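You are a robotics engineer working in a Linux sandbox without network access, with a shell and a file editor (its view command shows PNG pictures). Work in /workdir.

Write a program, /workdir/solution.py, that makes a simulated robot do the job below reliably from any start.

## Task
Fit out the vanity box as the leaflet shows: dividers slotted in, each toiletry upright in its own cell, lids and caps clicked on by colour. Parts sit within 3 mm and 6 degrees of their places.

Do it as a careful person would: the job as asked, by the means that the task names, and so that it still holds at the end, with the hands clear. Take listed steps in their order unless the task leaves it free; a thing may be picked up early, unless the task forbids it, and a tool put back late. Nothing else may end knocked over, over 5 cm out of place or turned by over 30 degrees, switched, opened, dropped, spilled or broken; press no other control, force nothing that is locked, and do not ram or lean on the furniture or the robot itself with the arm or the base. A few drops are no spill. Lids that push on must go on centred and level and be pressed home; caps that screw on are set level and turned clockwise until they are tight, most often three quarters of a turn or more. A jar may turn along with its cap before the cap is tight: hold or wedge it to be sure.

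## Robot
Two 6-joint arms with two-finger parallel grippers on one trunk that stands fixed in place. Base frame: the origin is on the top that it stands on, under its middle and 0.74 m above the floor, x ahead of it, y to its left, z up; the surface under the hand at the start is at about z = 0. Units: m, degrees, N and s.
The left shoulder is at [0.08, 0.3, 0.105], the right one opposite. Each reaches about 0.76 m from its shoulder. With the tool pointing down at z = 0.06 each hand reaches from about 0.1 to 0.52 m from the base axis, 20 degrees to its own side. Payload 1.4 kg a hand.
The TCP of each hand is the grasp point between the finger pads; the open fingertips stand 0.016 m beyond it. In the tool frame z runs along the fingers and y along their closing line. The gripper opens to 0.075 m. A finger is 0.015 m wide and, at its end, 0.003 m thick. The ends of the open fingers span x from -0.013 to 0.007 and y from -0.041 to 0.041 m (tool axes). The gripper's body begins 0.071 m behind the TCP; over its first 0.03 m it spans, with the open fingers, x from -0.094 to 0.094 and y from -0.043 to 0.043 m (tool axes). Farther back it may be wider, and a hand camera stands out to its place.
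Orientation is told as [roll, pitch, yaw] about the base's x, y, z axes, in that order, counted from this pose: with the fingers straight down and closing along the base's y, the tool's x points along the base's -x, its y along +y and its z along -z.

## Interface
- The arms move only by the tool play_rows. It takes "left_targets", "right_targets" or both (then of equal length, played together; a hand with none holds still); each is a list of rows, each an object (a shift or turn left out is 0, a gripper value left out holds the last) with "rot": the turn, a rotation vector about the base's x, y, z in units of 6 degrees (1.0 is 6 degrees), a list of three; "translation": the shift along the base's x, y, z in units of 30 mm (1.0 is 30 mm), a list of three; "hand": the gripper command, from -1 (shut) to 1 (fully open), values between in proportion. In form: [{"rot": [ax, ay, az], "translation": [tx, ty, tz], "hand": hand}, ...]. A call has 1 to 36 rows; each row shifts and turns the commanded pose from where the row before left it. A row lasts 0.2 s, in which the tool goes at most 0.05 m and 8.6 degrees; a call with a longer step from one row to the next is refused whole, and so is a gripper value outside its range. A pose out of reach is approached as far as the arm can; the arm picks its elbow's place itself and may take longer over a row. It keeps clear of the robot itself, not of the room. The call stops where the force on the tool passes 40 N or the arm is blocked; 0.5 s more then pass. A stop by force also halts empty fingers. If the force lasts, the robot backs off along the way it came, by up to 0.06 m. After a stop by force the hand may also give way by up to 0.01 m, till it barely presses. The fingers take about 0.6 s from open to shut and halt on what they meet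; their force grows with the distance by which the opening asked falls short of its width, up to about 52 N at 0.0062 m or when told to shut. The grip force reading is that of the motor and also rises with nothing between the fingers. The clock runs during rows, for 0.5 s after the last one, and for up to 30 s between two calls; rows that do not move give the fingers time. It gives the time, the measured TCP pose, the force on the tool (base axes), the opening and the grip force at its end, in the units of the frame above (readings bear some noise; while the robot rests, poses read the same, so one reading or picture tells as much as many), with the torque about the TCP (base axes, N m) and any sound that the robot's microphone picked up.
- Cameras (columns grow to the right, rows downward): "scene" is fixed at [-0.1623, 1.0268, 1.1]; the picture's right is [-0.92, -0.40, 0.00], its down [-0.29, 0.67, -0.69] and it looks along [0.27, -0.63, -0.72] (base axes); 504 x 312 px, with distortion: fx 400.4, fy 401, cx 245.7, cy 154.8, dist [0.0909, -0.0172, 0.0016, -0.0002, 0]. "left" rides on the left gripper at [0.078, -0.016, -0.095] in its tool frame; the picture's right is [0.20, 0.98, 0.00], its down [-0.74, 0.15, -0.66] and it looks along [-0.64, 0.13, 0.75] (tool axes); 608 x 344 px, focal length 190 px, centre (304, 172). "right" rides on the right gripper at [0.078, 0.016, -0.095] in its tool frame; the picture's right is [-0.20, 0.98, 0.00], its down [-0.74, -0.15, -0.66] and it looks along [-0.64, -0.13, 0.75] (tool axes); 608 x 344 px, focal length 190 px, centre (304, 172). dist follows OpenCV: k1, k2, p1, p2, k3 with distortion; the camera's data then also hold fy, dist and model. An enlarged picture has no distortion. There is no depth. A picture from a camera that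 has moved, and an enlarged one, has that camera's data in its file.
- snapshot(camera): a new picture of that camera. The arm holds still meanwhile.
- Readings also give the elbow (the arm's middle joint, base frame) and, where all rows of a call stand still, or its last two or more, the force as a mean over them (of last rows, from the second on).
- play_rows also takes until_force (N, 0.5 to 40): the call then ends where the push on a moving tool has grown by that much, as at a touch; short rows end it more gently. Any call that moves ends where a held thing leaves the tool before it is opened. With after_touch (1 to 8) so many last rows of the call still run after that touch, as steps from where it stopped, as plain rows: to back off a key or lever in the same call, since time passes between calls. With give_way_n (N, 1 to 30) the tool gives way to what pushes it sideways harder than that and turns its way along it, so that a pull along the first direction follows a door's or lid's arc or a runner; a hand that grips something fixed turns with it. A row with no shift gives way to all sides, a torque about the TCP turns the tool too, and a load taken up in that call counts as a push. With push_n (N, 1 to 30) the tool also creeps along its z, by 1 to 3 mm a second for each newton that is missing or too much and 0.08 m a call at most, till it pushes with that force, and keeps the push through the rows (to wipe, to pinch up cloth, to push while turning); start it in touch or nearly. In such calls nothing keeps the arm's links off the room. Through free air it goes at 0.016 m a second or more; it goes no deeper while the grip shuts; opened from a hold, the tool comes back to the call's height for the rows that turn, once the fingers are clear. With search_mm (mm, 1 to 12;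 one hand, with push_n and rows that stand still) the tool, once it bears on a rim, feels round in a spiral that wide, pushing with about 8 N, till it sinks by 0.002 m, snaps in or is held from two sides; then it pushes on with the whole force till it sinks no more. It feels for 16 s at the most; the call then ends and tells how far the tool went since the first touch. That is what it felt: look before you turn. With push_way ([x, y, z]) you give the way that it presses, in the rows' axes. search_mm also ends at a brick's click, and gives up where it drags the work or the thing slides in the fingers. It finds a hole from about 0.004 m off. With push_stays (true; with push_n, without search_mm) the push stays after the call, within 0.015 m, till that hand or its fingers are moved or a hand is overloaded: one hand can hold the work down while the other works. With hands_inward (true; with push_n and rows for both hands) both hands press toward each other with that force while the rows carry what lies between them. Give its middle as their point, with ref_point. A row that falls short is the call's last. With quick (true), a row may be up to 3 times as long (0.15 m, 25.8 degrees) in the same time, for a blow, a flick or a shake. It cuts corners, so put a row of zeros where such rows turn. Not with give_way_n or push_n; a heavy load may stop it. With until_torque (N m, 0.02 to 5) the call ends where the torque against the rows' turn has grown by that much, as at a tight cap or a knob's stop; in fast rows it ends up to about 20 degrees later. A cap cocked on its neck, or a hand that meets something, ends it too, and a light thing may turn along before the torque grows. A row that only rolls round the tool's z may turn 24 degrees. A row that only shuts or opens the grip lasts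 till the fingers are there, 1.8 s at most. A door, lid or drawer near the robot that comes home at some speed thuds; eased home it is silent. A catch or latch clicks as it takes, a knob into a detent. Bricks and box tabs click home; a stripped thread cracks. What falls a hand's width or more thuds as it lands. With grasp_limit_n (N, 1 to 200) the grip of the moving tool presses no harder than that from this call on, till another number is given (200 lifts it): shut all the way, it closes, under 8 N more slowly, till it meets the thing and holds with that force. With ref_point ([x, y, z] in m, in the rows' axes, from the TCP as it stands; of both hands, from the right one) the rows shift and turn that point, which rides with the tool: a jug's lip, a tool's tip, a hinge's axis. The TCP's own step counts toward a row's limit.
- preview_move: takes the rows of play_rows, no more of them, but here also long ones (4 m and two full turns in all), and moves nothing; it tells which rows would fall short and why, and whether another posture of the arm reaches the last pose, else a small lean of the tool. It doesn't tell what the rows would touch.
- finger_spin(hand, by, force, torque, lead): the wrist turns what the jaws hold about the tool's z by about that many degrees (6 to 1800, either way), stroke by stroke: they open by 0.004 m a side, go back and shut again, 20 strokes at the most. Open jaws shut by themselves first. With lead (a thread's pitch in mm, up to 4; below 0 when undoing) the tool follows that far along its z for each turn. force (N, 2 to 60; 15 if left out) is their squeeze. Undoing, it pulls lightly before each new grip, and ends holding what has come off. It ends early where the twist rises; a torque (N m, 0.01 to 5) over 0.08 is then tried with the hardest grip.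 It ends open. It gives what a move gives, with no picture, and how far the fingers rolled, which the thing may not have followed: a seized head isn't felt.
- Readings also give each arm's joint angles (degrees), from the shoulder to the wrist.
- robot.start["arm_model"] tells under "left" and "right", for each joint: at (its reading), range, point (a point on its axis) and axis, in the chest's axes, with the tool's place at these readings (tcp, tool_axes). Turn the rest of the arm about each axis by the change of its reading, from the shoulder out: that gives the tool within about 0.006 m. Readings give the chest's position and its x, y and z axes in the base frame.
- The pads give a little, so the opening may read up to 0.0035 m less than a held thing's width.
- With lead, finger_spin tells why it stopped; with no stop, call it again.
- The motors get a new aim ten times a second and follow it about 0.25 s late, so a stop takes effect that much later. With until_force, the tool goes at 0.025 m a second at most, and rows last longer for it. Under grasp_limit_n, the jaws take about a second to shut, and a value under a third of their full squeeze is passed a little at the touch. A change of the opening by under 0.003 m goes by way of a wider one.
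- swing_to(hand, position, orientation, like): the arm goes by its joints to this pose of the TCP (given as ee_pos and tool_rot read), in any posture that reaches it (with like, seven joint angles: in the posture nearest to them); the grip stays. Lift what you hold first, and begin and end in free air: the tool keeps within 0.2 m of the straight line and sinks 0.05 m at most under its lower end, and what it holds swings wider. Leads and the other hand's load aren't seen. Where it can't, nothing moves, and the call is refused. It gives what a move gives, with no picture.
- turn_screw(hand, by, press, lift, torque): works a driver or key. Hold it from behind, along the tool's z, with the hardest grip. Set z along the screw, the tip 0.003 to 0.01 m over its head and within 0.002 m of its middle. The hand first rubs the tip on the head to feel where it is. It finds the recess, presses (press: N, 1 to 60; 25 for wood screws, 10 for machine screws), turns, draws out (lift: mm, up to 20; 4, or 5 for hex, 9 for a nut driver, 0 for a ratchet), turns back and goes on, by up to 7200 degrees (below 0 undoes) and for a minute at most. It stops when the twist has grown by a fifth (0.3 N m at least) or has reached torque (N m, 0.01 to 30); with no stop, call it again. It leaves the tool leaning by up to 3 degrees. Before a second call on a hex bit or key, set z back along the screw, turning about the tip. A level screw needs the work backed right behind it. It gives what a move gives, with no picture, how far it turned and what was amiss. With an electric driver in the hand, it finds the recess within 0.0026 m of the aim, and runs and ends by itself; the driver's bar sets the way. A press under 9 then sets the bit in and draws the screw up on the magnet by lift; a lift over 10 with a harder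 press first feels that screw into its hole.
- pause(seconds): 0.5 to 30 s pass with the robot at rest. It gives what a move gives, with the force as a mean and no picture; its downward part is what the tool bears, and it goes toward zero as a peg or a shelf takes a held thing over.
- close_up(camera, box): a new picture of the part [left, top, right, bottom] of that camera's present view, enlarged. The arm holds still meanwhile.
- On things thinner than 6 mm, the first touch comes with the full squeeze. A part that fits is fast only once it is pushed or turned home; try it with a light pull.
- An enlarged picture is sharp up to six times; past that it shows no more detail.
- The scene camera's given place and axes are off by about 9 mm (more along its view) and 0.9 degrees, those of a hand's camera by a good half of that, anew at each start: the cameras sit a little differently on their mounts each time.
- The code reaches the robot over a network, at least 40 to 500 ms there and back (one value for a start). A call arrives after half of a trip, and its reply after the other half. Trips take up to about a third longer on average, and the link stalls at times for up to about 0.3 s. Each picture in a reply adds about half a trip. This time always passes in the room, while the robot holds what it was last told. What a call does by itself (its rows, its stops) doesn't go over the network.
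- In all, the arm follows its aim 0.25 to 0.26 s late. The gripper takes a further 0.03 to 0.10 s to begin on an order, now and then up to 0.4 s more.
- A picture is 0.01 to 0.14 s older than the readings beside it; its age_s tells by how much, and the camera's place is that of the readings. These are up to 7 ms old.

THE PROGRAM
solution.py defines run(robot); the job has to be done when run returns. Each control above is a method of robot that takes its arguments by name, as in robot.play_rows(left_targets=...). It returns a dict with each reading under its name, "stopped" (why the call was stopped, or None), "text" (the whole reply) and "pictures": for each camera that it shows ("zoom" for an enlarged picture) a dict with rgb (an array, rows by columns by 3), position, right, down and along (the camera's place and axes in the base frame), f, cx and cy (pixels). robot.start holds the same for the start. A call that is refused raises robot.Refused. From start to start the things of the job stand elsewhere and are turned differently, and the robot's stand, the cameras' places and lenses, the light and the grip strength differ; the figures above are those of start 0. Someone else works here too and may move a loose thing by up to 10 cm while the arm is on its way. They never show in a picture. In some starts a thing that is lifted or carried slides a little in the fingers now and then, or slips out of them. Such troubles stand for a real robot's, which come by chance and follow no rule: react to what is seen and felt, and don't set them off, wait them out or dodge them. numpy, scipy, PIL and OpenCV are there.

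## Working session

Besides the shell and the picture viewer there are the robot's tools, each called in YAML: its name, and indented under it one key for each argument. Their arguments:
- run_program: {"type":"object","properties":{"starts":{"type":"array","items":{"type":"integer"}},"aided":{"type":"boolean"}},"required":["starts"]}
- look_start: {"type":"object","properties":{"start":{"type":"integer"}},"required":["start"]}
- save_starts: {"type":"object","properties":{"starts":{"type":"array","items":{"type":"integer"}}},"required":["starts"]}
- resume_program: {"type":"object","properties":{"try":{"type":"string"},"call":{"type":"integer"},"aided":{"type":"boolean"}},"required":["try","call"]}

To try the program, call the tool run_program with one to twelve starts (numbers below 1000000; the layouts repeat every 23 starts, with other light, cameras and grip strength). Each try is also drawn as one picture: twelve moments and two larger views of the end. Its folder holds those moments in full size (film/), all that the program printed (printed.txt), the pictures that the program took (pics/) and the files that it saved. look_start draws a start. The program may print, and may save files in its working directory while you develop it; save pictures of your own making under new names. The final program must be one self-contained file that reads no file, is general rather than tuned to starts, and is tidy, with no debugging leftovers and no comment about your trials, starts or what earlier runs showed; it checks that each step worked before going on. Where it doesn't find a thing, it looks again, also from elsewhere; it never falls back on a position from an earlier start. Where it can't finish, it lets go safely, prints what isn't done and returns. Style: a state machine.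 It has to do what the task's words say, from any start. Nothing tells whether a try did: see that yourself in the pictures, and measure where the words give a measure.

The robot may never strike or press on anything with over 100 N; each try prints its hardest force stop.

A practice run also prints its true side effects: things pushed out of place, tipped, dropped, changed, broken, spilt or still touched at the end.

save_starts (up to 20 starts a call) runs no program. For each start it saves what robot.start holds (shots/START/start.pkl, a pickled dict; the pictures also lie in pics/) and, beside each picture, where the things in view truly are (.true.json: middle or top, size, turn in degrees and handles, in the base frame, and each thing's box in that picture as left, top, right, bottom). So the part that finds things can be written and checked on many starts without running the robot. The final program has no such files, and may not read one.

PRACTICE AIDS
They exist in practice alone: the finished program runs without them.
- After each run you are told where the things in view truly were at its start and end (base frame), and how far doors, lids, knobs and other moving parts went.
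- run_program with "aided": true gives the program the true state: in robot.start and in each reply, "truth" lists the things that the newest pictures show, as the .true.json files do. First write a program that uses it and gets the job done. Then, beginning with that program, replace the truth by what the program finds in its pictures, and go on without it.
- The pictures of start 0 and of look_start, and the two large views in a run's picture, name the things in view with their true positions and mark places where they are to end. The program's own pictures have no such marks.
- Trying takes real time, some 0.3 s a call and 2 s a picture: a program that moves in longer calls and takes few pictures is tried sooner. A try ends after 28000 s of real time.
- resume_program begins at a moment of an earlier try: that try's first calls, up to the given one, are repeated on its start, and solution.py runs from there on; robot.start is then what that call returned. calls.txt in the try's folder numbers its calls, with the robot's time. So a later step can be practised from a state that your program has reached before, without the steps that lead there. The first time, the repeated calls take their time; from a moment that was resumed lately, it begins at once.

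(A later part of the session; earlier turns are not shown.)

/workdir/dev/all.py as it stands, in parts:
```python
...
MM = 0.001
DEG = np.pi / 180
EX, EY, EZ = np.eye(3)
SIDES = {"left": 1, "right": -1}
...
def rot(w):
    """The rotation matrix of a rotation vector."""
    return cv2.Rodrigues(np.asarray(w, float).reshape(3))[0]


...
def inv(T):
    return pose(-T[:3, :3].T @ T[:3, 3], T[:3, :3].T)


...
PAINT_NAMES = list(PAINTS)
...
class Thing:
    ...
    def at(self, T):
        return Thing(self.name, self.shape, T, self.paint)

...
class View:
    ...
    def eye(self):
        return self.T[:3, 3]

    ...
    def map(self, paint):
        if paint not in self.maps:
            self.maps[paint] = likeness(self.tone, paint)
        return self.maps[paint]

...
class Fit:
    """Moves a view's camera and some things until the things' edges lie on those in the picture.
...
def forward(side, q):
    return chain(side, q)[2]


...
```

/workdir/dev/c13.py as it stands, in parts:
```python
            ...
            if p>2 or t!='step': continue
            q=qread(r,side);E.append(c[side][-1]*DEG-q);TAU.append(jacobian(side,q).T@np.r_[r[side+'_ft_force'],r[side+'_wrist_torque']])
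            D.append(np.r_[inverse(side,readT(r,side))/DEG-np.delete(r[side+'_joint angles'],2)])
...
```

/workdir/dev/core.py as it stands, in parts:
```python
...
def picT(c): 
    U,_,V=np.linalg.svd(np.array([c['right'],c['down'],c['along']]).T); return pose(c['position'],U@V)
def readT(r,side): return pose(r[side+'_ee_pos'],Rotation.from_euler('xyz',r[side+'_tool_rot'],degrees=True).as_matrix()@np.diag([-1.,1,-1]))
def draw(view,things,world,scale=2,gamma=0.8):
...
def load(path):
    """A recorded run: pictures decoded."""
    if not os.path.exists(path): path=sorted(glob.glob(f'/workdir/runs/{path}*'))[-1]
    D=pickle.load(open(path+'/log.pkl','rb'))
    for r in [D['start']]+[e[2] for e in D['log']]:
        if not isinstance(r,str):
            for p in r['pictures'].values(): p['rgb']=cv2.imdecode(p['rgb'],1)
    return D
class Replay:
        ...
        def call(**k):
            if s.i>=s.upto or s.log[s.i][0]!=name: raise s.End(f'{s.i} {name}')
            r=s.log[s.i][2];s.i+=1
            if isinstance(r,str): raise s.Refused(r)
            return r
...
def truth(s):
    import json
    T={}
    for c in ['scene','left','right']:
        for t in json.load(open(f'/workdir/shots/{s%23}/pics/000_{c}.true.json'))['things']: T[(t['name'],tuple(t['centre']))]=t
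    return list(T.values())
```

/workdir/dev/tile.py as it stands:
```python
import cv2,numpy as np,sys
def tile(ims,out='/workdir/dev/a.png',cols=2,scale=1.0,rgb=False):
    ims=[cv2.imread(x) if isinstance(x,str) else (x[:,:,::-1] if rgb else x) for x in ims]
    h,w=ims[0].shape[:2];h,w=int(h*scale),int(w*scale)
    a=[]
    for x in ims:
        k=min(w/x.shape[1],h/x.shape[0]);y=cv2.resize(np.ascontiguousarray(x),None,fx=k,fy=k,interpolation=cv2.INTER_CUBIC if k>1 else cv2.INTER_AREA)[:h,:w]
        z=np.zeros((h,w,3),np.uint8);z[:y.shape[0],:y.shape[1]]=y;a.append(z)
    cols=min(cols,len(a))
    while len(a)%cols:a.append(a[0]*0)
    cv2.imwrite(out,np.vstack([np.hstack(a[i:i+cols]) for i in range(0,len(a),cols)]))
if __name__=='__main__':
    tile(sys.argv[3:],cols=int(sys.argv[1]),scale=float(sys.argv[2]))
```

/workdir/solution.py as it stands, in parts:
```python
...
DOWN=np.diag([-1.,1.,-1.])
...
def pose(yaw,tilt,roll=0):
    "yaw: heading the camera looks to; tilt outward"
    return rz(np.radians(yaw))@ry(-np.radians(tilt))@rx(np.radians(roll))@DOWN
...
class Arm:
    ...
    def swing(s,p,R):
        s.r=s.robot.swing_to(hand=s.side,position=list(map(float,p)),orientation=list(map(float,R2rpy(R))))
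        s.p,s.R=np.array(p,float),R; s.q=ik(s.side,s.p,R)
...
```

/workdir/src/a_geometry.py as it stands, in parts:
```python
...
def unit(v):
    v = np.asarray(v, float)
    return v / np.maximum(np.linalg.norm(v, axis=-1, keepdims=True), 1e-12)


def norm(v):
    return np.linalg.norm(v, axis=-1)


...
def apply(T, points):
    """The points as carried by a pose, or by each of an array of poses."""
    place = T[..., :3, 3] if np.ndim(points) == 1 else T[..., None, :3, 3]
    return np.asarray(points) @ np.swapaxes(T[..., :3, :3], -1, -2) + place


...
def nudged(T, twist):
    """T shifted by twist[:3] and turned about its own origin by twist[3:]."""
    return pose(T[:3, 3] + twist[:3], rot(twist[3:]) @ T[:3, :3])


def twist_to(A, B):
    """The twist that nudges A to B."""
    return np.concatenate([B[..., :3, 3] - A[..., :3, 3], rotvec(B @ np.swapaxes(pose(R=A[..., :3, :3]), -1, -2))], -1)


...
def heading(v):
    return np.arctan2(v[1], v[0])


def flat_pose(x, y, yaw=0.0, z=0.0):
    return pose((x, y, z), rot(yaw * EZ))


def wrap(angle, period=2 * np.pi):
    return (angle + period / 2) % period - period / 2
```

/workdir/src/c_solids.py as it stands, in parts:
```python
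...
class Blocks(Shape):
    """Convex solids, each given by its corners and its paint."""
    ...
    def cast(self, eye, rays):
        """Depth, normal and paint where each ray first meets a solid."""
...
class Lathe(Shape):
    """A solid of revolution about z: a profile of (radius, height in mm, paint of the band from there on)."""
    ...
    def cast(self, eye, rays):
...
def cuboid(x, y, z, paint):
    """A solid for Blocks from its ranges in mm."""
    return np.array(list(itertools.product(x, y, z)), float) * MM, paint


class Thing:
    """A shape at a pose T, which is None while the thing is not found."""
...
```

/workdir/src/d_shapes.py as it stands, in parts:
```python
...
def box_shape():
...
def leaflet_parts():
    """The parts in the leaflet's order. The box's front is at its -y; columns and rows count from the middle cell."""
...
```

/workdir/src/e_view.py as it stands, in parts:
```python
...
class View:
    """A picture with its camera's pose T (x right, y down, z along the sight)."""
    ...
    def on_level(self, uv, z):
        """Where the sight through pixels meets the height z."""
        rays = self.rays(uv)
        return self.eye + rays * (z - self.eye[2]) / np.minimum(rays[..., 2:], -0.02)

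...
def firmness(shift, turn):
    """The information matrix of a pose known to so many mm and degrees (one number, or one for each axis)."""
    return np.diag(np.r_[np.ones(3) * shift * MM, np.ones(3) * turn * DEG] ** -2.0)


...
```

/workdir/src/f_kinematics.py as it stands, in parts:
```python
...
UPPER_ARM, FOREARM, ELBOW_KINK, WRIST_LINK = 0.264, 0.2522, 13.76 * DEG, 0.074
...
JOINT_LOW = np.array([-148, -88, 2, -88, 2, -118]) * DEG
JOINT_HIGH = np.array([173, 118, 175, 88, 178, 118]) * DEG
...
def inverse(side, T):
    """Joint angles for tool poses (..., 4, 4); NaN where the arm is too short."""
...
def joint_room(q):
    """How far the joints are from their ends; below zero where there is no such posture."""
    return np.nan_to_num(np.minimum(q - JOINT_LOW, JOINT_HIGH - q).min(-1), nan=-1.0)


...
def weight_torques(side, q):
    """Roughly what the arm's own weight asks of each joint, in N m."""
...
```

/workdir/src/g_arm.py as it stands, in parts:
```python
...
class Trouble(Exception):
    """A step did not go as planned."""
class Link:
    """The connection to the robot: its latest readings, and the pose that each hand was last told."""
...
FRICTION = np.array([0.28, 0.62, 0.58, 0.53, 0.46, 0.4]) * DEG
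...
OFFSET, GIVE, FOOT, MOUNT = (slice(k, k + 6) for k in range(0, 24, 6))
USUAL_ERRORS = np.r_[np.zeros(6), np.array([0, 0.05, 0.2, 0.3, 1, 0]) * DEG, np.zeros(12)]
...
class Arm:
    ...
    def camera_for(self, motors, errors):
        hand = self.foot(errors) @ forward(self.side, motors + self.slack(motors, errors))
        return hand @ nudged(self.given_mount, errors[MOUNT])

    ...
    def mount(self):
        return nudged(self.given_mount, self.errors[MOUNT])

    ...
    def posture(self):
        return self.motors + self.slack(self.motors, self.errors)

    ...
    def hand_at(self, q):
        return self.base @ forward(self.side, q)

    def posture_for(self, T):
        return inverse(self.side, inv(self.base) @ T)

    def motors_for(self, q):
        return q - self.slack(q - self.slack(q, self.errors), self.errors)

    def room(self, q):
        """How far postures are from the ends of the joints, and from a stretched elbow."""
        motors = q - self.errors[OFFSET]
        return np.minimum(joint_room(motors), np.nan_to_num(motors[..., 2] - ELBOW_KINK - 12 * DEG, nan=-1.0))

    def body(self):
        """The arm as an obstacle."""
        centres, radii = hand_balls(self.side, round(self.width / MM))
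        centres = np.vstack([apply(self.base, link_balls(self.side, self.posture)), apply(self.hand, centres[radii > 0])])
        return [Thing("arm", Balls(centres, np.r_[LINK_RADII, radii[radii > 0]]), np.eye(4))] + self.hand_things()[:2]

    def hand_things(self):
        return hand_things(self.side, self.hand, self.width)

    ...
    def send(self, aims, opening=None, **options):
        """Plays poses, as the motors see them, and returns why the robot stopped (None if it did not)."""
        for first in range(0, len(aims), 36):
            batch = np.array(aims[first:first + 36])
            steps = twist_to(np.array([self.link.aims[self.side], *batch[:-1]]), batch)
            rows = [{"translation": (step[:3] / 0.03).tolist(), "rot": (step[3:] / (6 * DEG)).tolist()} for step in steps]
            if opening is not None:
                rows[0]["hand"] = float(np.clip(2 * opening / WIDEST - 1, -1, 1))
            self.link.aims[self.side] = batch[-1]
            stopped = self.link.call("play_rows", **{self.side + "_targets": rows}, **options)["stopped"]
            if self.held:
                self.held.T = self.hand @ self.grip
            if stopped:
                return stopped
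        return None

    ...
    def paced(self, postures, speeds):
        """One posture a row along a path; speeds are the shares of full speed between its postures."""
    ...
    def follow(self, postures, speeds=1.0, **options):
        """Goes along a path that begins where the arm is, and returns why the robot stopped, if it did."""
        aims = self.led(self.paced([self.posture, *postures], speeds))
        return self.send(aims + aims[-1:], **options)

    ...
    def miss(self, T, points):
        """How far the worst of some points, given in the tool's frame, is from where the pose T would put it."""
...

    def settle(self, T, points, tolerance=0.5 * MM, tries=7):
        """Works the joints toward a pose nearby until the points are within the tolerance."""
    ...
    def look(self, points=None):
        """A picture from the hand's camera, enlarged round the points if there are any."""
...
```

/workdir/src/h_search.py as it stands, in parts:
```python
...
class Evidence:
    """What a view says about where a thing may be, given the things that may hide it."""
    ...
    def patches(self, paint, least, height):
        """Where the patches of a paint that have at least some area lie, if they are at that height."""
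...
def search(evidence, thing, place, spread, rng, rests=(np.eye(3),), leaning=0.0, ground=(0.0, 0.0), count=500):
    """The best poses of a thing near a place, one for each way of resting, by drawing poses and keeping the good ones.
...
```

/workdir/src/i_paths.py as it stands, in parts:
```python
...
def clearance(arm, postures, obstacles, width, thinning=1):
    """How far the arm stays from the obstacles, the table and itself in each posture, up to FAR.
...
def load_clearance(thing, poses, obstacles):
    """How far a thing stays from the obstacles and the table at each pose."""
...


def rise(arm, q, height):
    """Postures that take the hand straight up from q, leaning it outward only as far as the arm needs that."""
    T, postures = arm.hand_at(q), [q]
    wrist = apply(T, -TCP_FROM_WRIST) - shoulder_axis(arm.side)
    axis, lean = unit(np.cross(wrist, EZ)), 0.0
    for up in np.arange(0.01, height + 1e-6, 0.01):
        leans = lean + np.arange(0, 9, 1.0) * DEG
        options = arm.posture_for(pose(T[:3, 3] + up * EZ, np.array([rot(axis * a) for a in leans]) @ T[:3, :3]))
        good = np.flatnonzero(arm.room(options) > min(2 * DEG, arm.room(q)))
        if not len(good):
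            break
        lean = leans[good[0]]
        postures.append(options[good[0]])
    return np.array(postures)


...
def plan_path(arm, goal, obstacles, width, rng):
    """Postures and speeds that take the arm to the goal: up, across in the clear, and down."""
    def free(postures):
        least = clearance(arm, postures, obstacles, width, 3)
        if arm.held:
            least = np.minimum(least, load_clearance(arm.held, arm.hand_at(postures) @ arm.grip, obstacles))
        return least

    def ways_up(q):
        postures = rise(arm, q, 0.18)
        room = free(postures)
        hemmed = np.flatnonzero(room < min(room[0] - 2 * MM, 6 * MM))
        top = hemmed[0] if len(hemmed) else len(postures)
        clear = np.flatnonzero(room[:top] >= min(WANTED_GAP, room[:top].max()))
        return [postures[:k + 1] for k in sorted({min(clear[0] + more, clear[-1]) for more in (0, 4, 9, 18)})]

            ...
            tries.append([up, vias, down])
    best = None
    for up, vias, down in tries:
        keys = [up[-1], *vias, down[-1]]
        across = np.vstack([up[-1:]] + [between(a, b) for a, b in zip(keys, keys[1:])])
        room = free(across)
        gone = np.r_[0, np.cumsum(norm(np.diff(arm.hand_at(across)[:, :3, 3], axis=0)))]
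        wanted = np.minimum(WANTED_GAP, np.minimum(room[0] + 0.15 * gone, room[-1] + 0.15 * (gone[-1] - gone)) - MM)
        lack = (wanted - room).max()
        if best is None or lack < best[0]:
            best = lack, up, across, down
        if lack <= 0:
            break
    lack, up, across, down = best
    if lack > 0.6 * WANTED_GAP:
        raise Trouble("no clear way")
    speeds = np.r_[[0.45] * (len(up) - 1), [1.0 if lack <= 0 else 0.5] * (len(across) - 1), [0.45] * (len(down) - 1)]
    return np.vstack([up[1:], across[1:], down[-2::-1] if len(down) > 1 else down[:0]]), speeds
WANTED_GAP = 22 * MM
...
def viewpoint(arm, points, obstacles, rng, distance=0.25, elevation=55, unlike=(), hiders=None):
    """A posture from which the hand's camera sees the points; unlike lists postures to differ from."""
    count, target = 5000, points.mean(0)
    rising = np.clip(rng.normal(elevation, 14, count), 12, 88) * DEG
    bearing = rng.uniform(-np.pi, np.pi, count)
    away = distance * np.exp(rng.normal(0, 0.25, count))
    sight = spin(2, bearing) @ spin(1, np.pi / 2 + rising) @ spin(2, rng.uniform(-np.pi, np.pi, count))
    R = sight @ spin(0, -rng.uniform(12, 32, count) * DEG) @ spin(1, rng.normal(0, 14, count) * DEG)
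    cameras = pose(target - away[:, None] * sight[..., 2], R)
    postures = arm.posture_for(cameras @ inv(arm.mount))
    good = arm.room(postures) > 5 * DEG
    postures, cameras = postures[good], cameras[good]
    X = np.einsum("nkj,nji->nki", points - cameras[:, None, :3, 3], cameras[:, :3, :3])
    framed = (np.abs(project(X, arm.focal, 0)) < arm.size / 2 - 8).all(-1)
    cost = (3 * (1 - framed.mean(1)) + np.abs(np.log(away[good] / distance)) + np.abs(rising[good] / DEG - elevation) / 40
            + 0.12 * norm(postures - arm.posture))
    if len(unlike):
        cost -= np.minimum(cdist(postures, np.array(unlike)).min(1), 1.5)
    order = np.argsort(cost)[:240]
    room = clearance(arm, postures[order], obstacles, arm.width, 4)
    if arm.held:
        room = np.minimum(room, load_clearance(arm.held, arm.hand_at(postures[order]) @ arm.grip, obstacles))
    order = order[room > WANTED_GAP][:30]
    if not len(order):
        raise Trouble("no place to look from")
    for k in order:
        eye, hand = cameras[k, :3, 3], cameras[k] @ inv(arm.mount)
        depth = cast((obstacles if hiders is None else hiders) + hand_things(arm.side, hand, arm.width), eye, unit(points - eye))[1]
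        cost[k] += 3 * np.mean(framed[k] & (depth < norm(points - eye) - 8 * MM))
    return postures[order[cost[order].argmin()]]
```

```bash
cd /workdir; cat > src/j_calibration.py <<'E'
# ---------------------------------------------------------------- calibration

def table_colour(views):
    """The colour that the table has in a camera: the commonest near-grey where the table should be."""
    pixels = []
    for view in views:
        grid = np.stack(np.meshgrid(*(np.arange(2, n, 4) for n in view.size)), -1).reshape(-1, 2)
        x, y, _ = view.on_level(grid, 0).T
        pixels.append(view.rgb[grid[:, 1], grid[:, 0]][(x > -0.05) & (x < 0.5) & (np.abs(y) < 0.4)])
    pixels = np.vstack(pixels)
    pixels = pixels[pixels.mean(1) > 0.6 * np.percentile(pixels.mean(1), 85)]
    chroma, grey = pixels / pixels.mean(1, keepdims=True), np.array([1.0, 1.06, 0.92])
    for within in (0.15, 0.08, 0.05, 0.03, 0.03):
        near = norm(chroma - grey) <= max(within, np.percentile(norm(chroma - grey), 3))
        grey = np.median(chroma[near], 0)
    return np.median(pixels[near], 0)


def root_of(information):
    return np.linalg.cholesky(information).T


class Calibration:
    """Finds the arms' errors and the box's place from how the cameras saw the box and the fingers."""

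    def __init__(self, arms, box):
        self.arms, self.box = arms, box
        self.sightings, self.mounts = {arm: [] for arm in arms}, {arm: [] for arm in arms}

    def add_fingers(self, arm, view):
        own = View(view.rgb, view.f, view.centre, arm.given_mount, view.white)
        hand = hand_things(arm.side, np.eye(4), arm.width)
        fit = Fit(own, hand, {own: firmness(5, 0.5)}, hand[:2], ((1, 7), (1, 5), (0, 5), (0, 2.5)))
        self.mounts[arm].append((min(fit.share.values()), twist_to(arm.given_mount, own.T), fit.gained + fit.prior))

    def add_box(self, arm, camera, box, doubt):
        """Notes the camera's pose as fitted to the box at the given pose, and the covariance of that fit."""
        turn = np.kron(np.eye(2), box[:3, :3])
        doubt = turn.T @ doubt @ turn + np.linalg.inv(firmness(0.8, 0.12))
        self.sightings[arm].append((arm.motors, inv(box) @ camera, root_of(np.linalg.inv(doubt))))

    def misfits(self, x):
        box, misfits = flat_pose(*x[:3]), []
        for arm, errors in zip(self.arms, x[3:].reshape(-1, len(USUAL_ERRORS))):
            misfits.append(0.5 * (errors - USUAL_ERRORS) / ERROR_SPREAD)
            if self.mounts[arm]:
                _, twists, informations = zip(*sorted(self.mounts[arm], key=lambda mount: -mount[0])[:5])
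                misfits.append(root_of(np.mean(informations, 0)) @ (errors[MOUNT] - np.median(twists, 0)))
            if self.sightings[arm]:
                motors, cameras, roots = map(np.array, zip(*self.sightings[arm]))
                off = twist_to(inv(box) @ arm.camera_for(motors, errors), cameras)
                misfits.append(0.5 * np.einsum("nij,nj->ni", roots, off).ravel())
        return np.concatenate(misfits)

    def solve(self):
        start = np.r_[self.box.T[:2, 3], heading(self.box.T[:, 0]), np.ravel([arm.errors for arm in self.arms])]
        scale = np.r_[0.01, 0.01, 0.02, np.tile(ERROR_SPREAD, len(self.arms))]
        x = least_squares(self.misfits, start, x_scale=scale, loss="soft_l1", max_nfev=25, ftol=1e-4).x
        self.box.T = flat_pose(*x[:3])
        for arm, errors in zip(self.arms, x[3:].reshape(-1, len(USUAL_ERRORS))):
            arm.errors = errors
E
cat > dev/x6.py <<'E'


def post(x, y, radius, height):
    return Thing("stand", Lathe([(0, 0, "any"), (radius, 0, "any"), (radius, height, "any"), (0, height, None)]), flat_pose(x, y))
def slab(name, x, y, z):
    return Thing(name, Blocks([cuboid(x, y, z, "any")]), np.eye(4))
REST = np.array([0, -65, 115, 70, 90, 0]) * DEG
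def run(robot):
    rng = np.random.default_rng(0); link = Link(robot); arms = [Arm(link, s) for s in SIDES]
    box = Thing("box", box_shape(), paint="wood"); cal = Calibration(arms, box)
    stands = [post(0, 0, 45, 900)] + [post(0.06, 0.3 * s, 42, 100) for s in (-1, 1)]
    unseen = [slab("clutter", (-100, 800), (-900, 900), (0, 120)), slab("leaflet", (470, 900), (-900, 900), (0, 900)), slab("wall", (-600, 900), (-900, -400), (0, 900))]
    def others(arm): return [t for a in arms if a is not arm for t in a.body()]
    def go(arm, q):
        P, sp = plan_path(arm, q, stands + unseen + others(arm), arm.width, rng)
        s = arm.follow(P, sp)
        if s: raise Trouble(s)
    for arm in arms:
        T = forward(arm.side, rise(arm, arm.posture, 0.02)[-1])
        link.call("swing_to", hand=arm.side, position=T[:3, 3].tolist(), orientation=Rotation.from_matrix(T[:3, :3] @ DOWN).as_euler("xyz", degrees=True).tolist())
        link.aims[arm.side] = T
        go(arm, REST)
    def shoot(arm, tag, pts=None):
        v = arm.look(pts); NOTES.append(dict(tag=tag, call=len(REC.log) - 1, side=arm.side, motors=arm.motors, lead=arm.lead)); return v
    for arm in arms:
        s = SIDES[arm.side]; views = []; been = []
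        for k in range(7):
            pts = np.array([[0.33 + a, 0.03 + b, 0] for a in (-0.12, 0.12) for b in (-0.25, 0, 0.25)]) if box.T is None else apply(box.T, np.array([[a, b, 0.046] for a in (-.1, 0, .1) for b in (-.09, 0, .09)]))
            go(arm, viewpoint(arm, pts, stands + unseen + others(arm), rng, 0.38 if k == 0 else 0.27, 55, been, stands + others(arm))); been.append(arm.posture)
            v = shoot(arm, "cal"); views.append(v); arm.white = table_colour(views); v = View(v.rgb, v.f, v.centre, v.T, arm.white)
            cal.add_fingers(arm, v)
            ev = Evidence(v, arm.hand_things() + stands + others(arm))
            seeds = [p for p in ev.patches("felt", 0.003, 0.009) if 0.1 < p[0] < 0.55] if box.T is None or k < 2 else []
            found = sorted([f for p in seeds for f in search([ev], box, p, 0.02, rng)], key=lambda f: -f[0])
            best = None; T0 = v.T; tried = []
            starts = [found[0][2] @ pose(R=rot(a * EZ * np.pi / 2)) for a in (0, 1)] if found else []
            if box.T is not None:
                starts = [box.T] + [T @ pose(R=rot(EZ * np.round(wrap(heading(box.T[:, 0]) - heading(T[:, 0])) / (np.pi / 2)) * np.pi / 2)) for T in starts[:1]]
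            for T in starts:
                v.T = T0; b = box.at(T)
                for st in (((2, 6), (1, 7), (1, 4)), ((0, 5), (0, 2.5), (0, 2.5))):
                    f = Fit(v, [b] + hand_things(arm.side, v.T @ inv(arm.mount), arm.width), {v: firmness(20, 4)}, [b], st)
                tried.append(round(f.share[b], 2))
                if best is None or f.share[b] > best[0]: best = (f.share[b], v.T, T, f.doubt(v))
                if box.T is not None and best[0] > 0.6: break
            if best and best[0] > 0.45:
                if box.T is None: box.T = best[2]
                pred = twist_to(inv(box.T) @ T0, inv(best[2]) @ best[1])
                cal.add_box(arm, best[1], best[2], best[3]); cal.solve()
                print(arm.side, k, tried, round(cal.mounts[arm][-1][0], 2), 'pred', round(norm(pred[:3]) / MM, 1), round(norm(pred[3:]) / DEG, 2), flush=True)
            else: print(arm.side, k, 'no box', tried, len(seeds))
        by = box.T[1, 3]
        if arm.side == "right":
            go(arm, viewpoint(arm, np.array([[x, y, 0] for x in (0.15, 0.45) for y in (-0.4, -0.6, -0.85)]), stands + unseen + others(arm), rng, 0.5, 45, (), stands)); shoot(arm, "wall")
            unseen[2] = slab("wall", (-600, 900), (-1200, min(-400, by * 1000 - 540)), (0, 900))
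        for x, y in ((0.13, 0.1 * s), (0.15, by + 0.45 * s), (0.35, by + 0.4 * s), (0.56, by + 0.42 * s), (0.45, by + 0.2 * s)):
            pts = np.array([[x + a, y + b, 0.01] for a in (-0.12, 0, 0.12) for b in (-0.12, 0, 0.12)])
            try:
                go(arm, viewpoint(arm, pts, stands + unseen + others(arm), rng, 0.33, 60, (), stands + others(arm))); shoot(arm, "survey")
            except Trouble as e: print(x, y, e)
        if arm.side == "left" and SERVO:
            pts = apply(box.T, np.array([[a, b, 0.046] for a in (-.1, 0, .1) for b in (-.09, 0, .09)]))
            go(arm, viewpoint(arm, pts, stands + unseen + others(arm), rng, 0.2, 60, (), stands + others(arm)))
            for k in range(6):
                T = nudged(arm.hand, rng.normal(size=6) * np.r_[[1.5 * MM] * 3, [0.3 * DEG] * 3]); out = []
                for j in range(5):
                    arm.settle(T, np.zeros((1, 3)), 0.1 * MM, 1); out.append(round(arm.miss(T, np.zeros((1, 3))) / MM, 2))
                    NOTES.append(dict(tag="servo", goal=arm.motors_for(arm.posture_for(T)), motors=arm.motors, lead=arm.lead))
                    if j % 2 == 0: shoot(arm, "fine", pts)
                for j in range(2):
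                    arm.send([link.aims[arm.side]]); out.append(round(arm.miss(T, np.zeros((1, 3))) / MM, 2))
                print('servo', out)
        go(arm, REST)
    print(box.T[:2, 3], heading(box.T[:, 0]) / DEG)
    NOTES.append(dict(tag="end", box=box.T, errors=[a.errors for a in arms], white=[a.white for a in arms]))
SERVO = True
E
cat > build.sh <<'E'
#!/bin/bash
# build.sh            -> final solution.py ;  build.sh dev/x.py ... -> development build with the recorder
cd /workdir; if [ $# = 0 ]; then cat src/*.py > solution.py; else cat src/*.py "$@" dev/recorder.py > solution.py; fi
python3 -c "import ast;ast.parse(open('/workdir/solution.py').read())"
E
chmod +x build.sh; ./build.sh dev/x6.py; cat > dev/t1.py <<'E'
from core import *
import time
class Fake:
    class Refused(Exception): pass
    def __init__(s,n): s.start=pickle.load(open(f'/workdir/shots/{n}/start.pkl','rb'))
rng=np.random.default_rng(0)
exec(open('x6.py').read())
for n in range(0,23,2):
    link=Link(Fake(n));arms=[Arm(link,s) for s in SIDES]
    stands = [post(0, 0, 45, 900)] + [post(0.06, 0.3 * s, 42, 100) for s in (-1, 1)]
    unseen = [slab("clutter", (-100, 800), (-900, 900), (0, 120)), slab("leaflet", (470, 900), (-900, 900), (0, 900)), slab("wall", (-600, 900), (-900, -400), (0, 900))]
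    for arm in arms:
        t=time.time();O=stands+unseen+[t for a in arms if a is not arm for t in a.body()]
        P,sp=plan_path(arm,REST,O,arm.width,rng);t1=time.time()
        pts = np.array([[0.33 + a, 0.03 + b, 0] for a in (-0.12, 0.12) for b in (-0.25, 0, 0.25)])
        q=viewpoint(arm,pts,O,rng,0.38,55,(),stands)
        print(n,arm.side,arm.hand[:3,3],len(P),len(arm.paced([arm.posture,*P],sp)),arm.hand_at(P)[:,2,3].min().round(3),(q/DEG).round(),round(t1-t,2),round(time.time()-t1,2))
E
cd dev; python3 t1.py
```

```text
0 left [0.394 0.295 0.12 ] 44 27 0.13 [ 41. -27. 113.  69.  82.  26.] 0.02 0.03
0 right [ 0.393 -0.294  0.115] 44 27 0.125 [48. 10. 80. 81. 89. 33.] 0.01 0.03
2 left [0.236 0.493 0.108] 31 20 0.118 [ 14. -29. 114.  75.  60.   9.] 0.01 0.03
2 right [ 0.395 -0.295  0.114] 44 27 0.124 [52. -0. 86. 74. 92. 37.] 0.01 0.03
4 left [0.252 0.478 0.109] 31 20 0.119 [57.  5. 77. 80. 84. 17.] 0.01 0.03
4 right [ 0.395 -0.295  0.115] 44 27 0.125 [53. -4. 90. 65. 82. 53.] 0.01 0.03
6 left [0.395 0.295 0.11 ] 44 27 0.12 [ 41. -13.  91.  70.  79.  52.] 0.01 0.03
6 right [ 0.395 -0.295  0.115] 44 27 0.125 [43. -1. 88. 72. 74. 27.] 0.01 0.03
8 left [0.395 0.295 0.115] 44 27 0.125 [25. -5. 86. 82. 69.  5.] 0.01 0.03
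8 right [ 0.394 -0.294  0.12 ] 44 27 0.13 [26. -1. 81. 81. 62. 20.] 0.01 0.03
10 left [0.215 0.512 0.116] 30 20 0.126 [ -9. -21. 112.  78.  49.  31.] 0.02 0.03
10 right [ 0.395 -0.295  0.115] 44 27 0.125 [ 14. -21. 110.  71.  46.   6.] 0.01 0.03
12 left [0.232 0.495 0.113] 30 20 0.123 [ 43. -14. 102.  73.  85.  35.] 0.01 0.02
12 right [ 0.392 -0.295  0.119] 44 27 0.129 [45.  1. 90. 74. 85. 30.] 0.01 0.03
14 left [0.388 0.294 0.113] 43 27 0.123 [ 24. -15. 103.  78.  72.  18.] 0.01 0.03
14 right [ 0.188 -0.626  0.112] 52 48 0.122 [32. 10. 83. 77. 68. 18.] 0.14 0.03
16 left [0.395 0.295 0.107] 44 27 0.117 [ 26. -13.  91.  78.  62.  16.] 0.01 0.03
16 right [ 0.394 -0.295  0.119] 44 27 0.129 [61.  5. 83. 78. 99. 47.] 0.01 0.03
18 left [0.248 0.481 0.11 ] 31 20 0.12 [ 45. -21. 107.  72.  88.  41.] 0.01 0.03
18 right [ 0.395 -0.296  0.115] 44 27 0.125 [19.  0. 98. 77. 63. 38.] 0.01 0.03
20 left [0.192 0.522 0.11 ] 30 20 0.12 [ -0. -16. 102.  78.  53.  36.] 0.01 0.03
20 right [ 0.395 -0.294  0.115] 44 27 0.125 [34. -1. 77. 81. 67. 29.] 0.01 0.03
22 left [0.393 0.295 0.109] 44 27 0.119 [ 54. -23. 104.  82. 100.  29.] 0.01 0.02
22 right [ 0.187 -0.626  0.111] 39 46 0.119 [52. -9. 91. 77. 89. 29.] 0.16 0.03
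```

run_program:
  starts: [0,14]

```text
start 0: the program ran to its end; ended at 14 s after 5 calls; force stops 0; side effects: none; picture: runs/011_start0/film.png
truly, at the start (base frame, m): vanity box middle [0.29, 0.154, 0.023], turned -177.0 degrees; long divider middle [0.163, 0.485, 0.025], turned -90.0 degrees; short divider middle [0.263, 0.485, 0.025], turned -90.0 degrees; long divider middle [0.213, 0.485, 0.025], turned -90.0 degrees; short divider middle [0.313, 0.485, 0.025], turned -90.0 degrees; rose water bottle middle [0.239, 0.615, 0.05], turned 179.0 degrees; hair oil bottle middle [0.298, 0.321, 0.047], turned 95.0 degrees; talc tin middle [0.593, 0.497, 0.051], turned -33.0 degrees; cotton bud tub middle [0.304, -0.298, 0.022], turned 176.0 degrees; sandal soap carton middle [0.491, -0.2, 0.033], turned -85.0 degrees; henna carton middle [0.477, -0.073, 0.038], turned 84.0 degrees; cold cream pot middle [0.371, -0.276, 0.028], turned 2.0 degrees; balm pot middle [0.037, -0.165, 0.028], turned 104.0 degrees; face clay pot middle [0.35, -0.152, 0.036], turned -175.0 degrees; rose water cap middle [0.26, -0.269, 0.012], turned 180.0 degrees; hair oil cap middle [0.255, -0.094, 0.018], turned 39.0 degrees
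truly, at the end (base frame, m): vanity box middle [0.29, 0.154, 0.023], turned -177.0 degrees; long divider middle [0.163, 0.485, 0.025], turned -90.0 degrees; short divider middle [0.263, 0.485, 0.025], turned -90.0 degrees; long divider middle [0.213, 0.485, 0.025], turned -90.0 degrees; short divider middle [0.313, 0.485, 0.025], turned -90.0 degrees; rose water bottle middle [0.239, 0.615, 0.05], turned 179.0 degrees; hair oil bottle middle [0.298, 0.321, 0.047], turned 95.0 degrees; talc tin middle [0.593, 0.497, 0.051], turned -33.0 degrees; cotton bud tub middle [0.304, -0.298, 0.022], turned 176.0 degrees; sandal soap carton middle [0.491, -0.2, 0.033], turned -85.0 degrees; henna carton middle [0.477, -0.073, 0.038], turned 84.0 degrees; cold cream pot middle [0.371, -0.276, 0.028], turned 2.0 degrees; face clay pot middle [0.35, -0.152, 0.036], turned -175.0 degrees; cold cream lid middle [0.095, -0.011, 0.007], turned -15.0 degrees; vanity box parts board middle [0.293, 0.485, 0.009], turned -90.0 degrees; vanity box parts board middle [0.293, -0.115, 0.004], turned -90.0 degrees
REFUSED play_rows row 1 steps farther than a row can; nothing moved
 _run(REC)
    ~~~~^^^^^
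  File "solution.py", line 1321, in run
    go(arm, viewpoint(arm, pts, stands + unseen + others(arm), rng, 0.38 if k == 0 else 0.27, 55, been, stands + others(arm))); been.append(arm.posture)
    ~~^^^^^^^^^^^^^^^^^^^^^^^^^^^^^^^^^^^^^^^^^^^^^^^^^^^^^^^^^^^^^^^^^^^^^^^^^^^^^^^^^^^^^^^^^^^^^^^^^^^^^^^^^^^^^^^^^^^^^^^^
  File "solution.py", line 1308, in go
    s = arm.follow(P, sp)
  File "solution.py", line 933, in follow
    return self.send(aims + aims[-1:], **options)
           ~~~~~~~~~^^^^^^^^^^^^^^^^^^^^^^^^^^^^^
  File "solution.py", line 896, in send
    stopped = self.link.call("play_rows", **{self.side + "_targets": rows}, **options)["stopped"]
              ~~~~~~~~~~~~~~^^^^^^^^^^^^^^^^^^^^^^^^^^^^^^^^^^^^^^^^^^^^^^^^^^^^^^^^^^
  File "solution.py", line 791, in call
    reply = getattr(self.robot, control)(**arguments)
  File "solution.py", line 1380, in call
    r = getattr(s.robot, name)(**k)
           ~~~~~~~~~~~~^^
Refused: row 1 steps farther than a row can; nothing moved

calls 5 pics 0 real 16 cpu 0

start 14: the program ran to its end; ended at 19 s after 6 calls; force stops 0; side effects: none; picture: runs/011_start14/film.png
truly, at the start (base frame, m): vanity box middle [0.347, -0.164, 0.023], turned 175.0 degrees; long divider middle [0.201, 0.147, 0.025], turned -91.0 degrees; short divider middle [0.301, 0.145, 0.025], turned -91.0 degrees; long divider middle [0.251, 0.146, 0.025], turned -91.0 degrees; short divider middle [0.351, 0.144, 0.025], turned -91.0 degrees; rose water bottle middle [0.644, 0.18, 0.042], turned -97.0 degrees; hair oil bottle middle [0.326, -0.022, 0.047], turned 89.0 degrees; talc tin middle [0.161, -0.096, 0.051], turned -105.0 degrees; cotton bud tub middle [0.461, -0.345, 0.048], turned 32.0 degrees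; sandal soap carton middle [0.488, -0.585, 0.041], turned 24.0 degrees; henna carton middle [0.558, -0.385, 0.038], turned -60.0 degrees; cold cream pot middle [0.412, -0.62, 0.032], turned 87.0 degrees; balm pot middle [0.148, -0.268, 0.028], turned 105.0 degrees; face clay pot middle [0.225, -0.538, 0.036], turned -129.0 degrees; rose water cap middle [0.366, -0.694, 0.01], turned 166.0 degrees; hair oil cap middle [0.335, -0.483, 0.018], turned 95.0 degrees
truly, at the end (base frame, m): vanity box middle [0.347, -0.164, 0.023], turned 175.0 degrees; long divider middle [0.201, 0.147, 0.025], turned -91.0 degrees; short divider middle [0.301, 0.145, 0.025], turned -91.0 degrees; long divider middle [0.251, 0.146, 0.025], turned -91.0 degrees; short divider middle [0.351, 0.144, 0.025], turned -91.0 degrees; rose water bottle middle [0.644, 0.18, 0.042], turned -97.0 degrees; hair oil bottle middle [0.326, -0.022, 0.047], turned 89.0 degrees; talc tin middle [0.161, -0.096, 0.051], turned -105.0 degrees; cotton bud tub middle [0.461, -0.345, 0.048], turned 32.0 degrees; sandal soap carton middle [0.488, -0.585, 0.041], turned 24.0 degrees; henna carton middle [0.558, -0.385, 0.038], turned -60.0 degrees; cold cream pot middle [0.412, -0.62, 0.032], turned 87.0 degrees; balm pot middle [0.148, -0.268, 0.028], turned 105.0 degrees; face clay pot middle [0.225, -0.538, 0.036], turned -129.0 degrees; rose water cap middle [0.366, -0.694, 0.01], turned 166.0 degrees; hair oil cap middle [0.335, -0.483, 0.018], turned 95.0 degrees
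REFUSED play_rows row 1 steps farther than a row can; nothing moved
 _run(REC)
    ~~~~^^^^^
  File "solution.py", line 1321, in run
    go(arm, viewpoint(arm, pts, stands + unseen + others(arm), rng, 0.38 if k == 0 else 0.27, 55, been, stands + others(arm))); been.append(arm.posture)
    ~~^^^^^^^^^^^^^^^^^^^^^^^^^^^^^^^^^^^^^^^^^^^^^^^^^^^^^^^^^^^^^^^^^^^^^^^^^^^^^^^^^^^^^^^^^^^^^^^^^^^^^^^^^^^^^^^^^^^^^^^^
  File "solution.py", line 1308, in go
    s = arm.follow(P, sp)
  File "solution.py", line 933, in follow
    return self.send(aims + aims[-1:], **options)
           ~~~~~~~~~^^^^^^^^^^^^^^^^^^^^^^^^^^^^^
  File "solution.py", line 896, in send
    stopped = self.link.call("play_rows", **{self.side + "_targets": rows}, **options)["stopped"]
              ~~~~~~~~~~~~~~^^^^^^^^^^^^^^^^^^^^^^^^^^^^^^^^^^^^^^^^^^^^^^^^^^^^^^^^^^
  File "solution.py", line 791, in call
    reply = getattr(self.robot, control)(**arguments)
  File "solution.py", line 1380, in call
    r = getattr(s.robot, name)(**k)
           ~~~~~~~~~~~~^^
Refused: row 1 steps farther than a row can; nothing moved

calls 6 pics 0 real 20 cpu 0
```

```bash
cd /workdir; python3 - <<'E'
s=open('src/f_kinematics.py').read()
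s=s.replace('''    """How far the joints are from their ends; below zero where there is no such posture."""
    return np.nan_to_num(np.minimum(q - JOINT_LOW, JOINT_HIGH - q).min(-1), nan=-1.0)
''','''    """How far the joints are from their ends, the elbow from straight and the wrist from the first axis.

    It is an angle, below zero where there is no such posture.
    """
    bend = q[..., 2] - ELBOW_KINK
    out = UPPER_ARM * np.sin(q[..., 1]) + FOREARM * np.sin(q[..., 1] + bend) + WRIST_LINK * np.sin(q[..., 1:4].sum(-1))
    ends = np.minimum(q - JOINT_LOW, JOINT_HIGH - q).min(-1)
    return np.nan_to_num(np.min([ends, bend - 12 * DEG, (out - 0.03) / 0.25], 0), nan=-1.0)
''')
open('src/f_kinematics.py','w').write(s)
s=open('src/g_arm.py').read()
s=s.replace('''        """How far postures are from the ends of the joints, and from a stretched elbow."""
        motors = q - self.errors[OFFSET]
        return np.minimum(joint_room(motors), np.nan_to_num(motors[..., 2] - ELBOW_KINK - 12 * DEG, nan=-1.0))
''','''        return joint_room(self.motors_for(q))
''')
open('src/g_arm.py','w').write(s)
s=open('src/i_paths.py').read()
s=s.replace("        lack = (wanted - room).max()\n","        lack = (wanted - room).max() + (arm.room(across).min() < min(0, arm.room(across[0])))\n")
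open('src/i_paths.py','w').write(s)
E
sed -i 's/REST = np.array(\[0, -65, 115, 70, 90, 0\])/REST = np.array([0, -42, 112, 75, 90, 0])/' dev/x6.py
cat > dev/mock.py <<'E'
"""A kinematic stand-in for the robot with a flat-shaded renderer (development only)."""
from core import *
COL=dict(any=(.3,.3,.3),table=(1,1,1),board=(1.15,.75,.45),wood=(.45,.25,.2),felt=(.4,.65,.52),brass=(.9,.72,.25),ply=(1.3,1.12,.9),white=(1.35,1.35,1.35),steel=(.9,.9,.9),black=(.25,.25,.25),pink=(1.3,.7,.9),green=(.15,.65,.25),yellow=(1.3,1.05,.1),orange=(1.3,.6,.15),purple=(.55,.32,.8),blue=(.2,.5,.9),red=(1,.15,.15),balm=(1.45,1.2,.7),clay=(1.3,1.2,1),label=(1.25,1.15,1.1))
def truth_pose(t,thing):
    R=rot(t['yaw']*DEG*EZ)@rot(t['tilt']*DEG*EX);return pose(np.array(t['centre'])-R@thing.middle,R)
class Mock:
    class Refused(Exception): pass
    def __init__(s,n):
        s.start=pickle.load(open(f'/workdir/shots/{n}/start.pkl','rb'));s.start.setdefault('stopped',None);s.t=0;s.pics=0;s.calls=0
        s.aim={k:readT(s.start,k) for k in SIDES};s.w={k:0.075 for k in SIDES};s.M={k:inv(s.aim[k])@picT(s.start['pictures'][k]) for k in SIDES}
        s.q={k:inverse(k,s.aim[k]) for k in SIDES};s.err={k:np.random.default_rng(n+len(k)).normal(size=6)*1.5*DEG for k in SIDES}
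        s.things=[];T=truth(n);P=leaflet_parts();s.held={}
        for t in T:
            p=Thing('vanity box',box_shape()) if t['name']=='vanity box' else next((p for p in P if p.name==t['name'] and p.T is None),None)
            if p: p.T=truth_pose(t,p);s.things.append(p)
        s.things.append(Thing('table',Blocks([cuboid((-100,720),(s.things[0].T[1,3]*1e3-600,s.things[0].T[1,3]*1e3+600),(-20,0),'table')]),np.eye(4)))
    def hand(s,k): return forward(k,s.q[k]+s.err[k]+USUAL_ERRORS[GIVE]*weight_torques(k,s.q[k]))
    def reply(s,**more):
        r=dict(stopped=None,text='',pictures={},t=s.t);s.calls+=1
        for k in SIDES:
            T=forward(k,s.q[k]);r.update({k+'_ee_pos':T[:3,3].round(4),k+'_tool_rot':Rotation.from_matrix(T[:3,:3]@DOWN).as_euler('xyz',degrees=True).round(1),k+'_width':s.w[k],k+'_ft_force':[0,0,0]})
        return {**r,**more}
    def swing_to(s,hand,position,orientation):
        s.aim[hand]=readT({hand+'_ee_pos':position,hand+'_tool_rot':orientation},hand);s.q[hand]=inverse(hand,s.aim[hand]);s.t+=2;return s.reply()
    def play_rows(s,**k):
        for side in SIDES:
            for i,row in enumerate(k.get(side+'_targets',[])):
                if norm(row['translation'])*.03>.05 or norm(row['rot'])*6>8.6: raise s.Refused(f'row {i} too long')
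                s.aim[side]=nudged(s.aim[side],np.r_[np.array(row['translation'])*.03,np.array(row['rot'])*6*DEG]);c=inverse(side,s.aim[side]);assert joint_room(c)>-0.15,c/DEG
                s.q[side]=np.clip(s.q[side],c-FRICTION,c+FRICTION);s.t+=.2
                if 'hand' in row: s.w[side]=(row['hand']+1)/2*.075
        s.t+=.8;return s.reply()
    def snapshot(s,camera,box=None):
        f,c=190.,np.array([304,172.]);s.pics+=1
        if box: z=608/(box[2]-box[0]);f,c=f*z,(c-box[:2])*z
        H=s.hand(camera);T=H@s.M[camera];uv=np.stack(np.meshgrid(np.arange(608),np.arange(344)),-1).reshape(-1,2)
        rays=unit(np.c_[(uv+.5-c)/f,np.ones(len(uv))])@T[:3,:3].T
        w,d,n,p=cast(s.things+hand_things(camera,H,s.w[camera]),T[:3,3],rays)
        im=np.array([COL.get(x,(1,1,1)) for x in PAINT_NAMES])[p]*(0.72+0.28*n[:,2:]+0.12*n[:,:1])*[150,158,138]
        im=cv2.GaussianBlur(np.uint8(np.clip(im,0,255)).reshape(344,608,3),(0,0),.6)
        return s.reply(pictures={'zoom' if box else camera:dict(rgb=im,f=f,cx=c[0],cy=c[1])})
    def close_up(s,camera,box): return s.snapshot(camera,box)
E
./build.sh dev/x6.py; cd dev; cat > t2.py <<'E'
from mock import *
exec(open('x6.py').read());exec(open('recorder.py').read())
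m=Mock(0);run(m);print(m.t,m.err)
print([e[:6] for e in NOTES[-1]['errors']])
E
time python3 t2.py
```

```text
left 0 [np.float64(0.58), np.float64(0.96)] 0.66 pred 11.3 4.03
left 1 [np.float64(0.95)] 0.66 pred 4.4 0.63
left 2 [np.float64(0.96)] 0.67 pred 1.2 0.14
left 3 [np.float64(0.96)] 0.56 pred 0.2 0.07
left 4 [np.float64(0.96)] 0.6 pred 0.2 0.08
left 5 [np.float64(0.94)] 0.51 pred 0.4 0.09
left 6 [np.float64(0.94)] 0.6 pred 0.4 0.1
servo [np.float64(0.28), np.float64(0.04), np.float64(0.04), np.float64(0.04), np.float64(0.04), np.float64(0.04), np.float64(0.04)]
servo [np.float64(0.08), np.float64(0.08), np.float64(0.08), np.float64(0.08), np.float64(0.08), np.float64(0.08), np.float64(0.08)]
servo [np.float64(0.27), np.float64(0.27), np.float64(0.23), np.float64(0.12), np.float64(0.12), np.float64(0.12), np.float64(0.12)]
servo [np.float64(0.66), np.float64(0.07), np.float64(0.07), np.float64(0.07), np.float64(0.07), np.float64(0.07), np.float64(0.07)]
servo [np.float64(0.55), np.float64(0.16), np.float64(0.16), np.float64(0.16), np.float64(0.16), np.float64(0.16), np.float64(0.16)]
servo [np.float64(0.56), np.float64(0.22), np.float64(0.38), np.float64(0.38), np.float64(0.38), np.float64(0.38), np.float64(0.38)]
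right 0 [np.float64(0.93)] 0.69 pred 11.1 3.89
right 1 [np.float64(0.95)] 0.56 pred 3.1 0.24
right 2 [np.float64(0.95)] 0.64 pred 0.6 0.11
right 3 [np.float64(0.95)] 0.62 pred 0.4 0.08
right 4 [np.float64(0.89)] 0.46 pred 0.4 0.07
right 5 [np.float64(0.97)] 0.69 pred 0.6 0.07
right 6 [np.float64(0.94)] 0.56 pred 0.5 0.09
Traceback (most recent call last):
  File "<string>", line 29, in run
  File "<string>", line 54, in run
  File "/workdir/dev/all.py", line 1230, in viewpoint
    raise Trouble("no place to look from")
core.Trouble: no place to look from

calls 96 pics 37 real 20 cpu 34
146.39999999999986 {'left': array([-0.017, -0.005,  0.044,  0.017, -0.043, -0.   ]), 'right': array([-0.021, -0.035, -0.007,  0.011,  0.03 ,  0.003])}Traceback (most recent call last):
  File "/workdir/dev/t2.py", line 4, in <module>
    print([e[:6] for e in NOTES[-1]['errors']])
                          ~~~~~~~~~^^^^^^^^^^
KeyError: 'errors'

real	0m20.390s
user	0m32.650s
sys	0m1.878s
```

```bash
cd /workdir; python3 - <<'E'
s=open('src/i_paths.py').read()
old=s[s.index("    order = np.argsort(cost)[:240]"):s.index("    if not len(order):")]
s=s.replace(old,'''    order = []
    for batch in np.array_split(np.argsort(cost), 1 + len(cost) // 80):
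        if len(order) < 25:
            order += list(batch[room_for(arm, postures[batch], obstacles, arm.width) > WANTED_GAP])
    order = np.array(order[:30], int)
''')
old=s[s.index("    def free(postures):"):s.index("    def ways_up")]
s=s.replace(old,'''    def free(postures):
        return room_for(arm, postures, obstacles, width)

''')
s=s.replace('''def rise(arm''','''def room_for(arm, postures, obstacles, width):
    """The clearance of the arm and of what it holds."""
    least = clearance(arm, postures, obstacles, width, 3)
    if arm.held:
        least = np.minimum(least, load_clearance(arm.held, arm.hand_at(postures) @ arm.grip, obstacles))
    return least


def rise(arm''')
s=s.replace("count, target = 5000,","count, target = 8000,")
open('src/i_paths.py','w').write(s)
s=open('dev/x6.py').read()
s=s.replace("tried.append(round(f.share[b], 2))","tried.append(round(float(f.share[b]), 2))").replace("out.append(round(arm.miss(T, np.zeros((1, 3))) / MM, 2))","out.append(round(float(arm.miss(T, np.zeros((1, 3)))) / MM, 2))")
open('dev/x6.py','w').write(s)
E
./build.sh dev/x6.py; cd dev; sed -i 's/Mock(0)/Mock(int(sys.argv[1]))/;s/;print(m.t,m.err)/;print(m.t)/;$d' t2.py;  export OMP_NUM_THREADS=1 OPENBLAS_NUM_THREADS=1; python3 t2.py 0 | tail -4 & python3 t2.py 14 | tail -4; wait
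```

```text
core.Trouble: no place to look from

calls 106 pics 36 real 21 cpu 21
181.39999999999807
0.15 -0.2958059620673411 no place to look from
[0.29  0.154] -176.9764172538633
calls 102 pics 41 real 24 cpu 24
162.19999999999922
```

```bash
cd /workdir; python3 - <<'E'
s=open('src/i_paths.py').read()
s=s.replace('''    if not len(order):
        raise Trouble("no place to look from")
''','''    if not len(order):
        if distance > 0.9:
            raise Trouble("no place to look from")
        return viewpoint(arm, points, obstacles, rng, 1.25 * distance, max(25, elevation - 8), unlike, hiders)
''')
open('src/i_paths.py','w').write(s)
E
./build.sh dev/x6.py; cd dev; export OMP_NUM_THREADS=1 OPENBLAS_NUM_THREADS=1; python3 t2.py 0 | tail -3 & python3 t2.py 14 | tail -3; wait
```

```text
calls 69 pics 26 real 15 cpu 15
100.60000000000039
[0.29  0.154] -176.9764172538633
calls 101 pics 41 real 23 cpu 22
160.39999999999927
```

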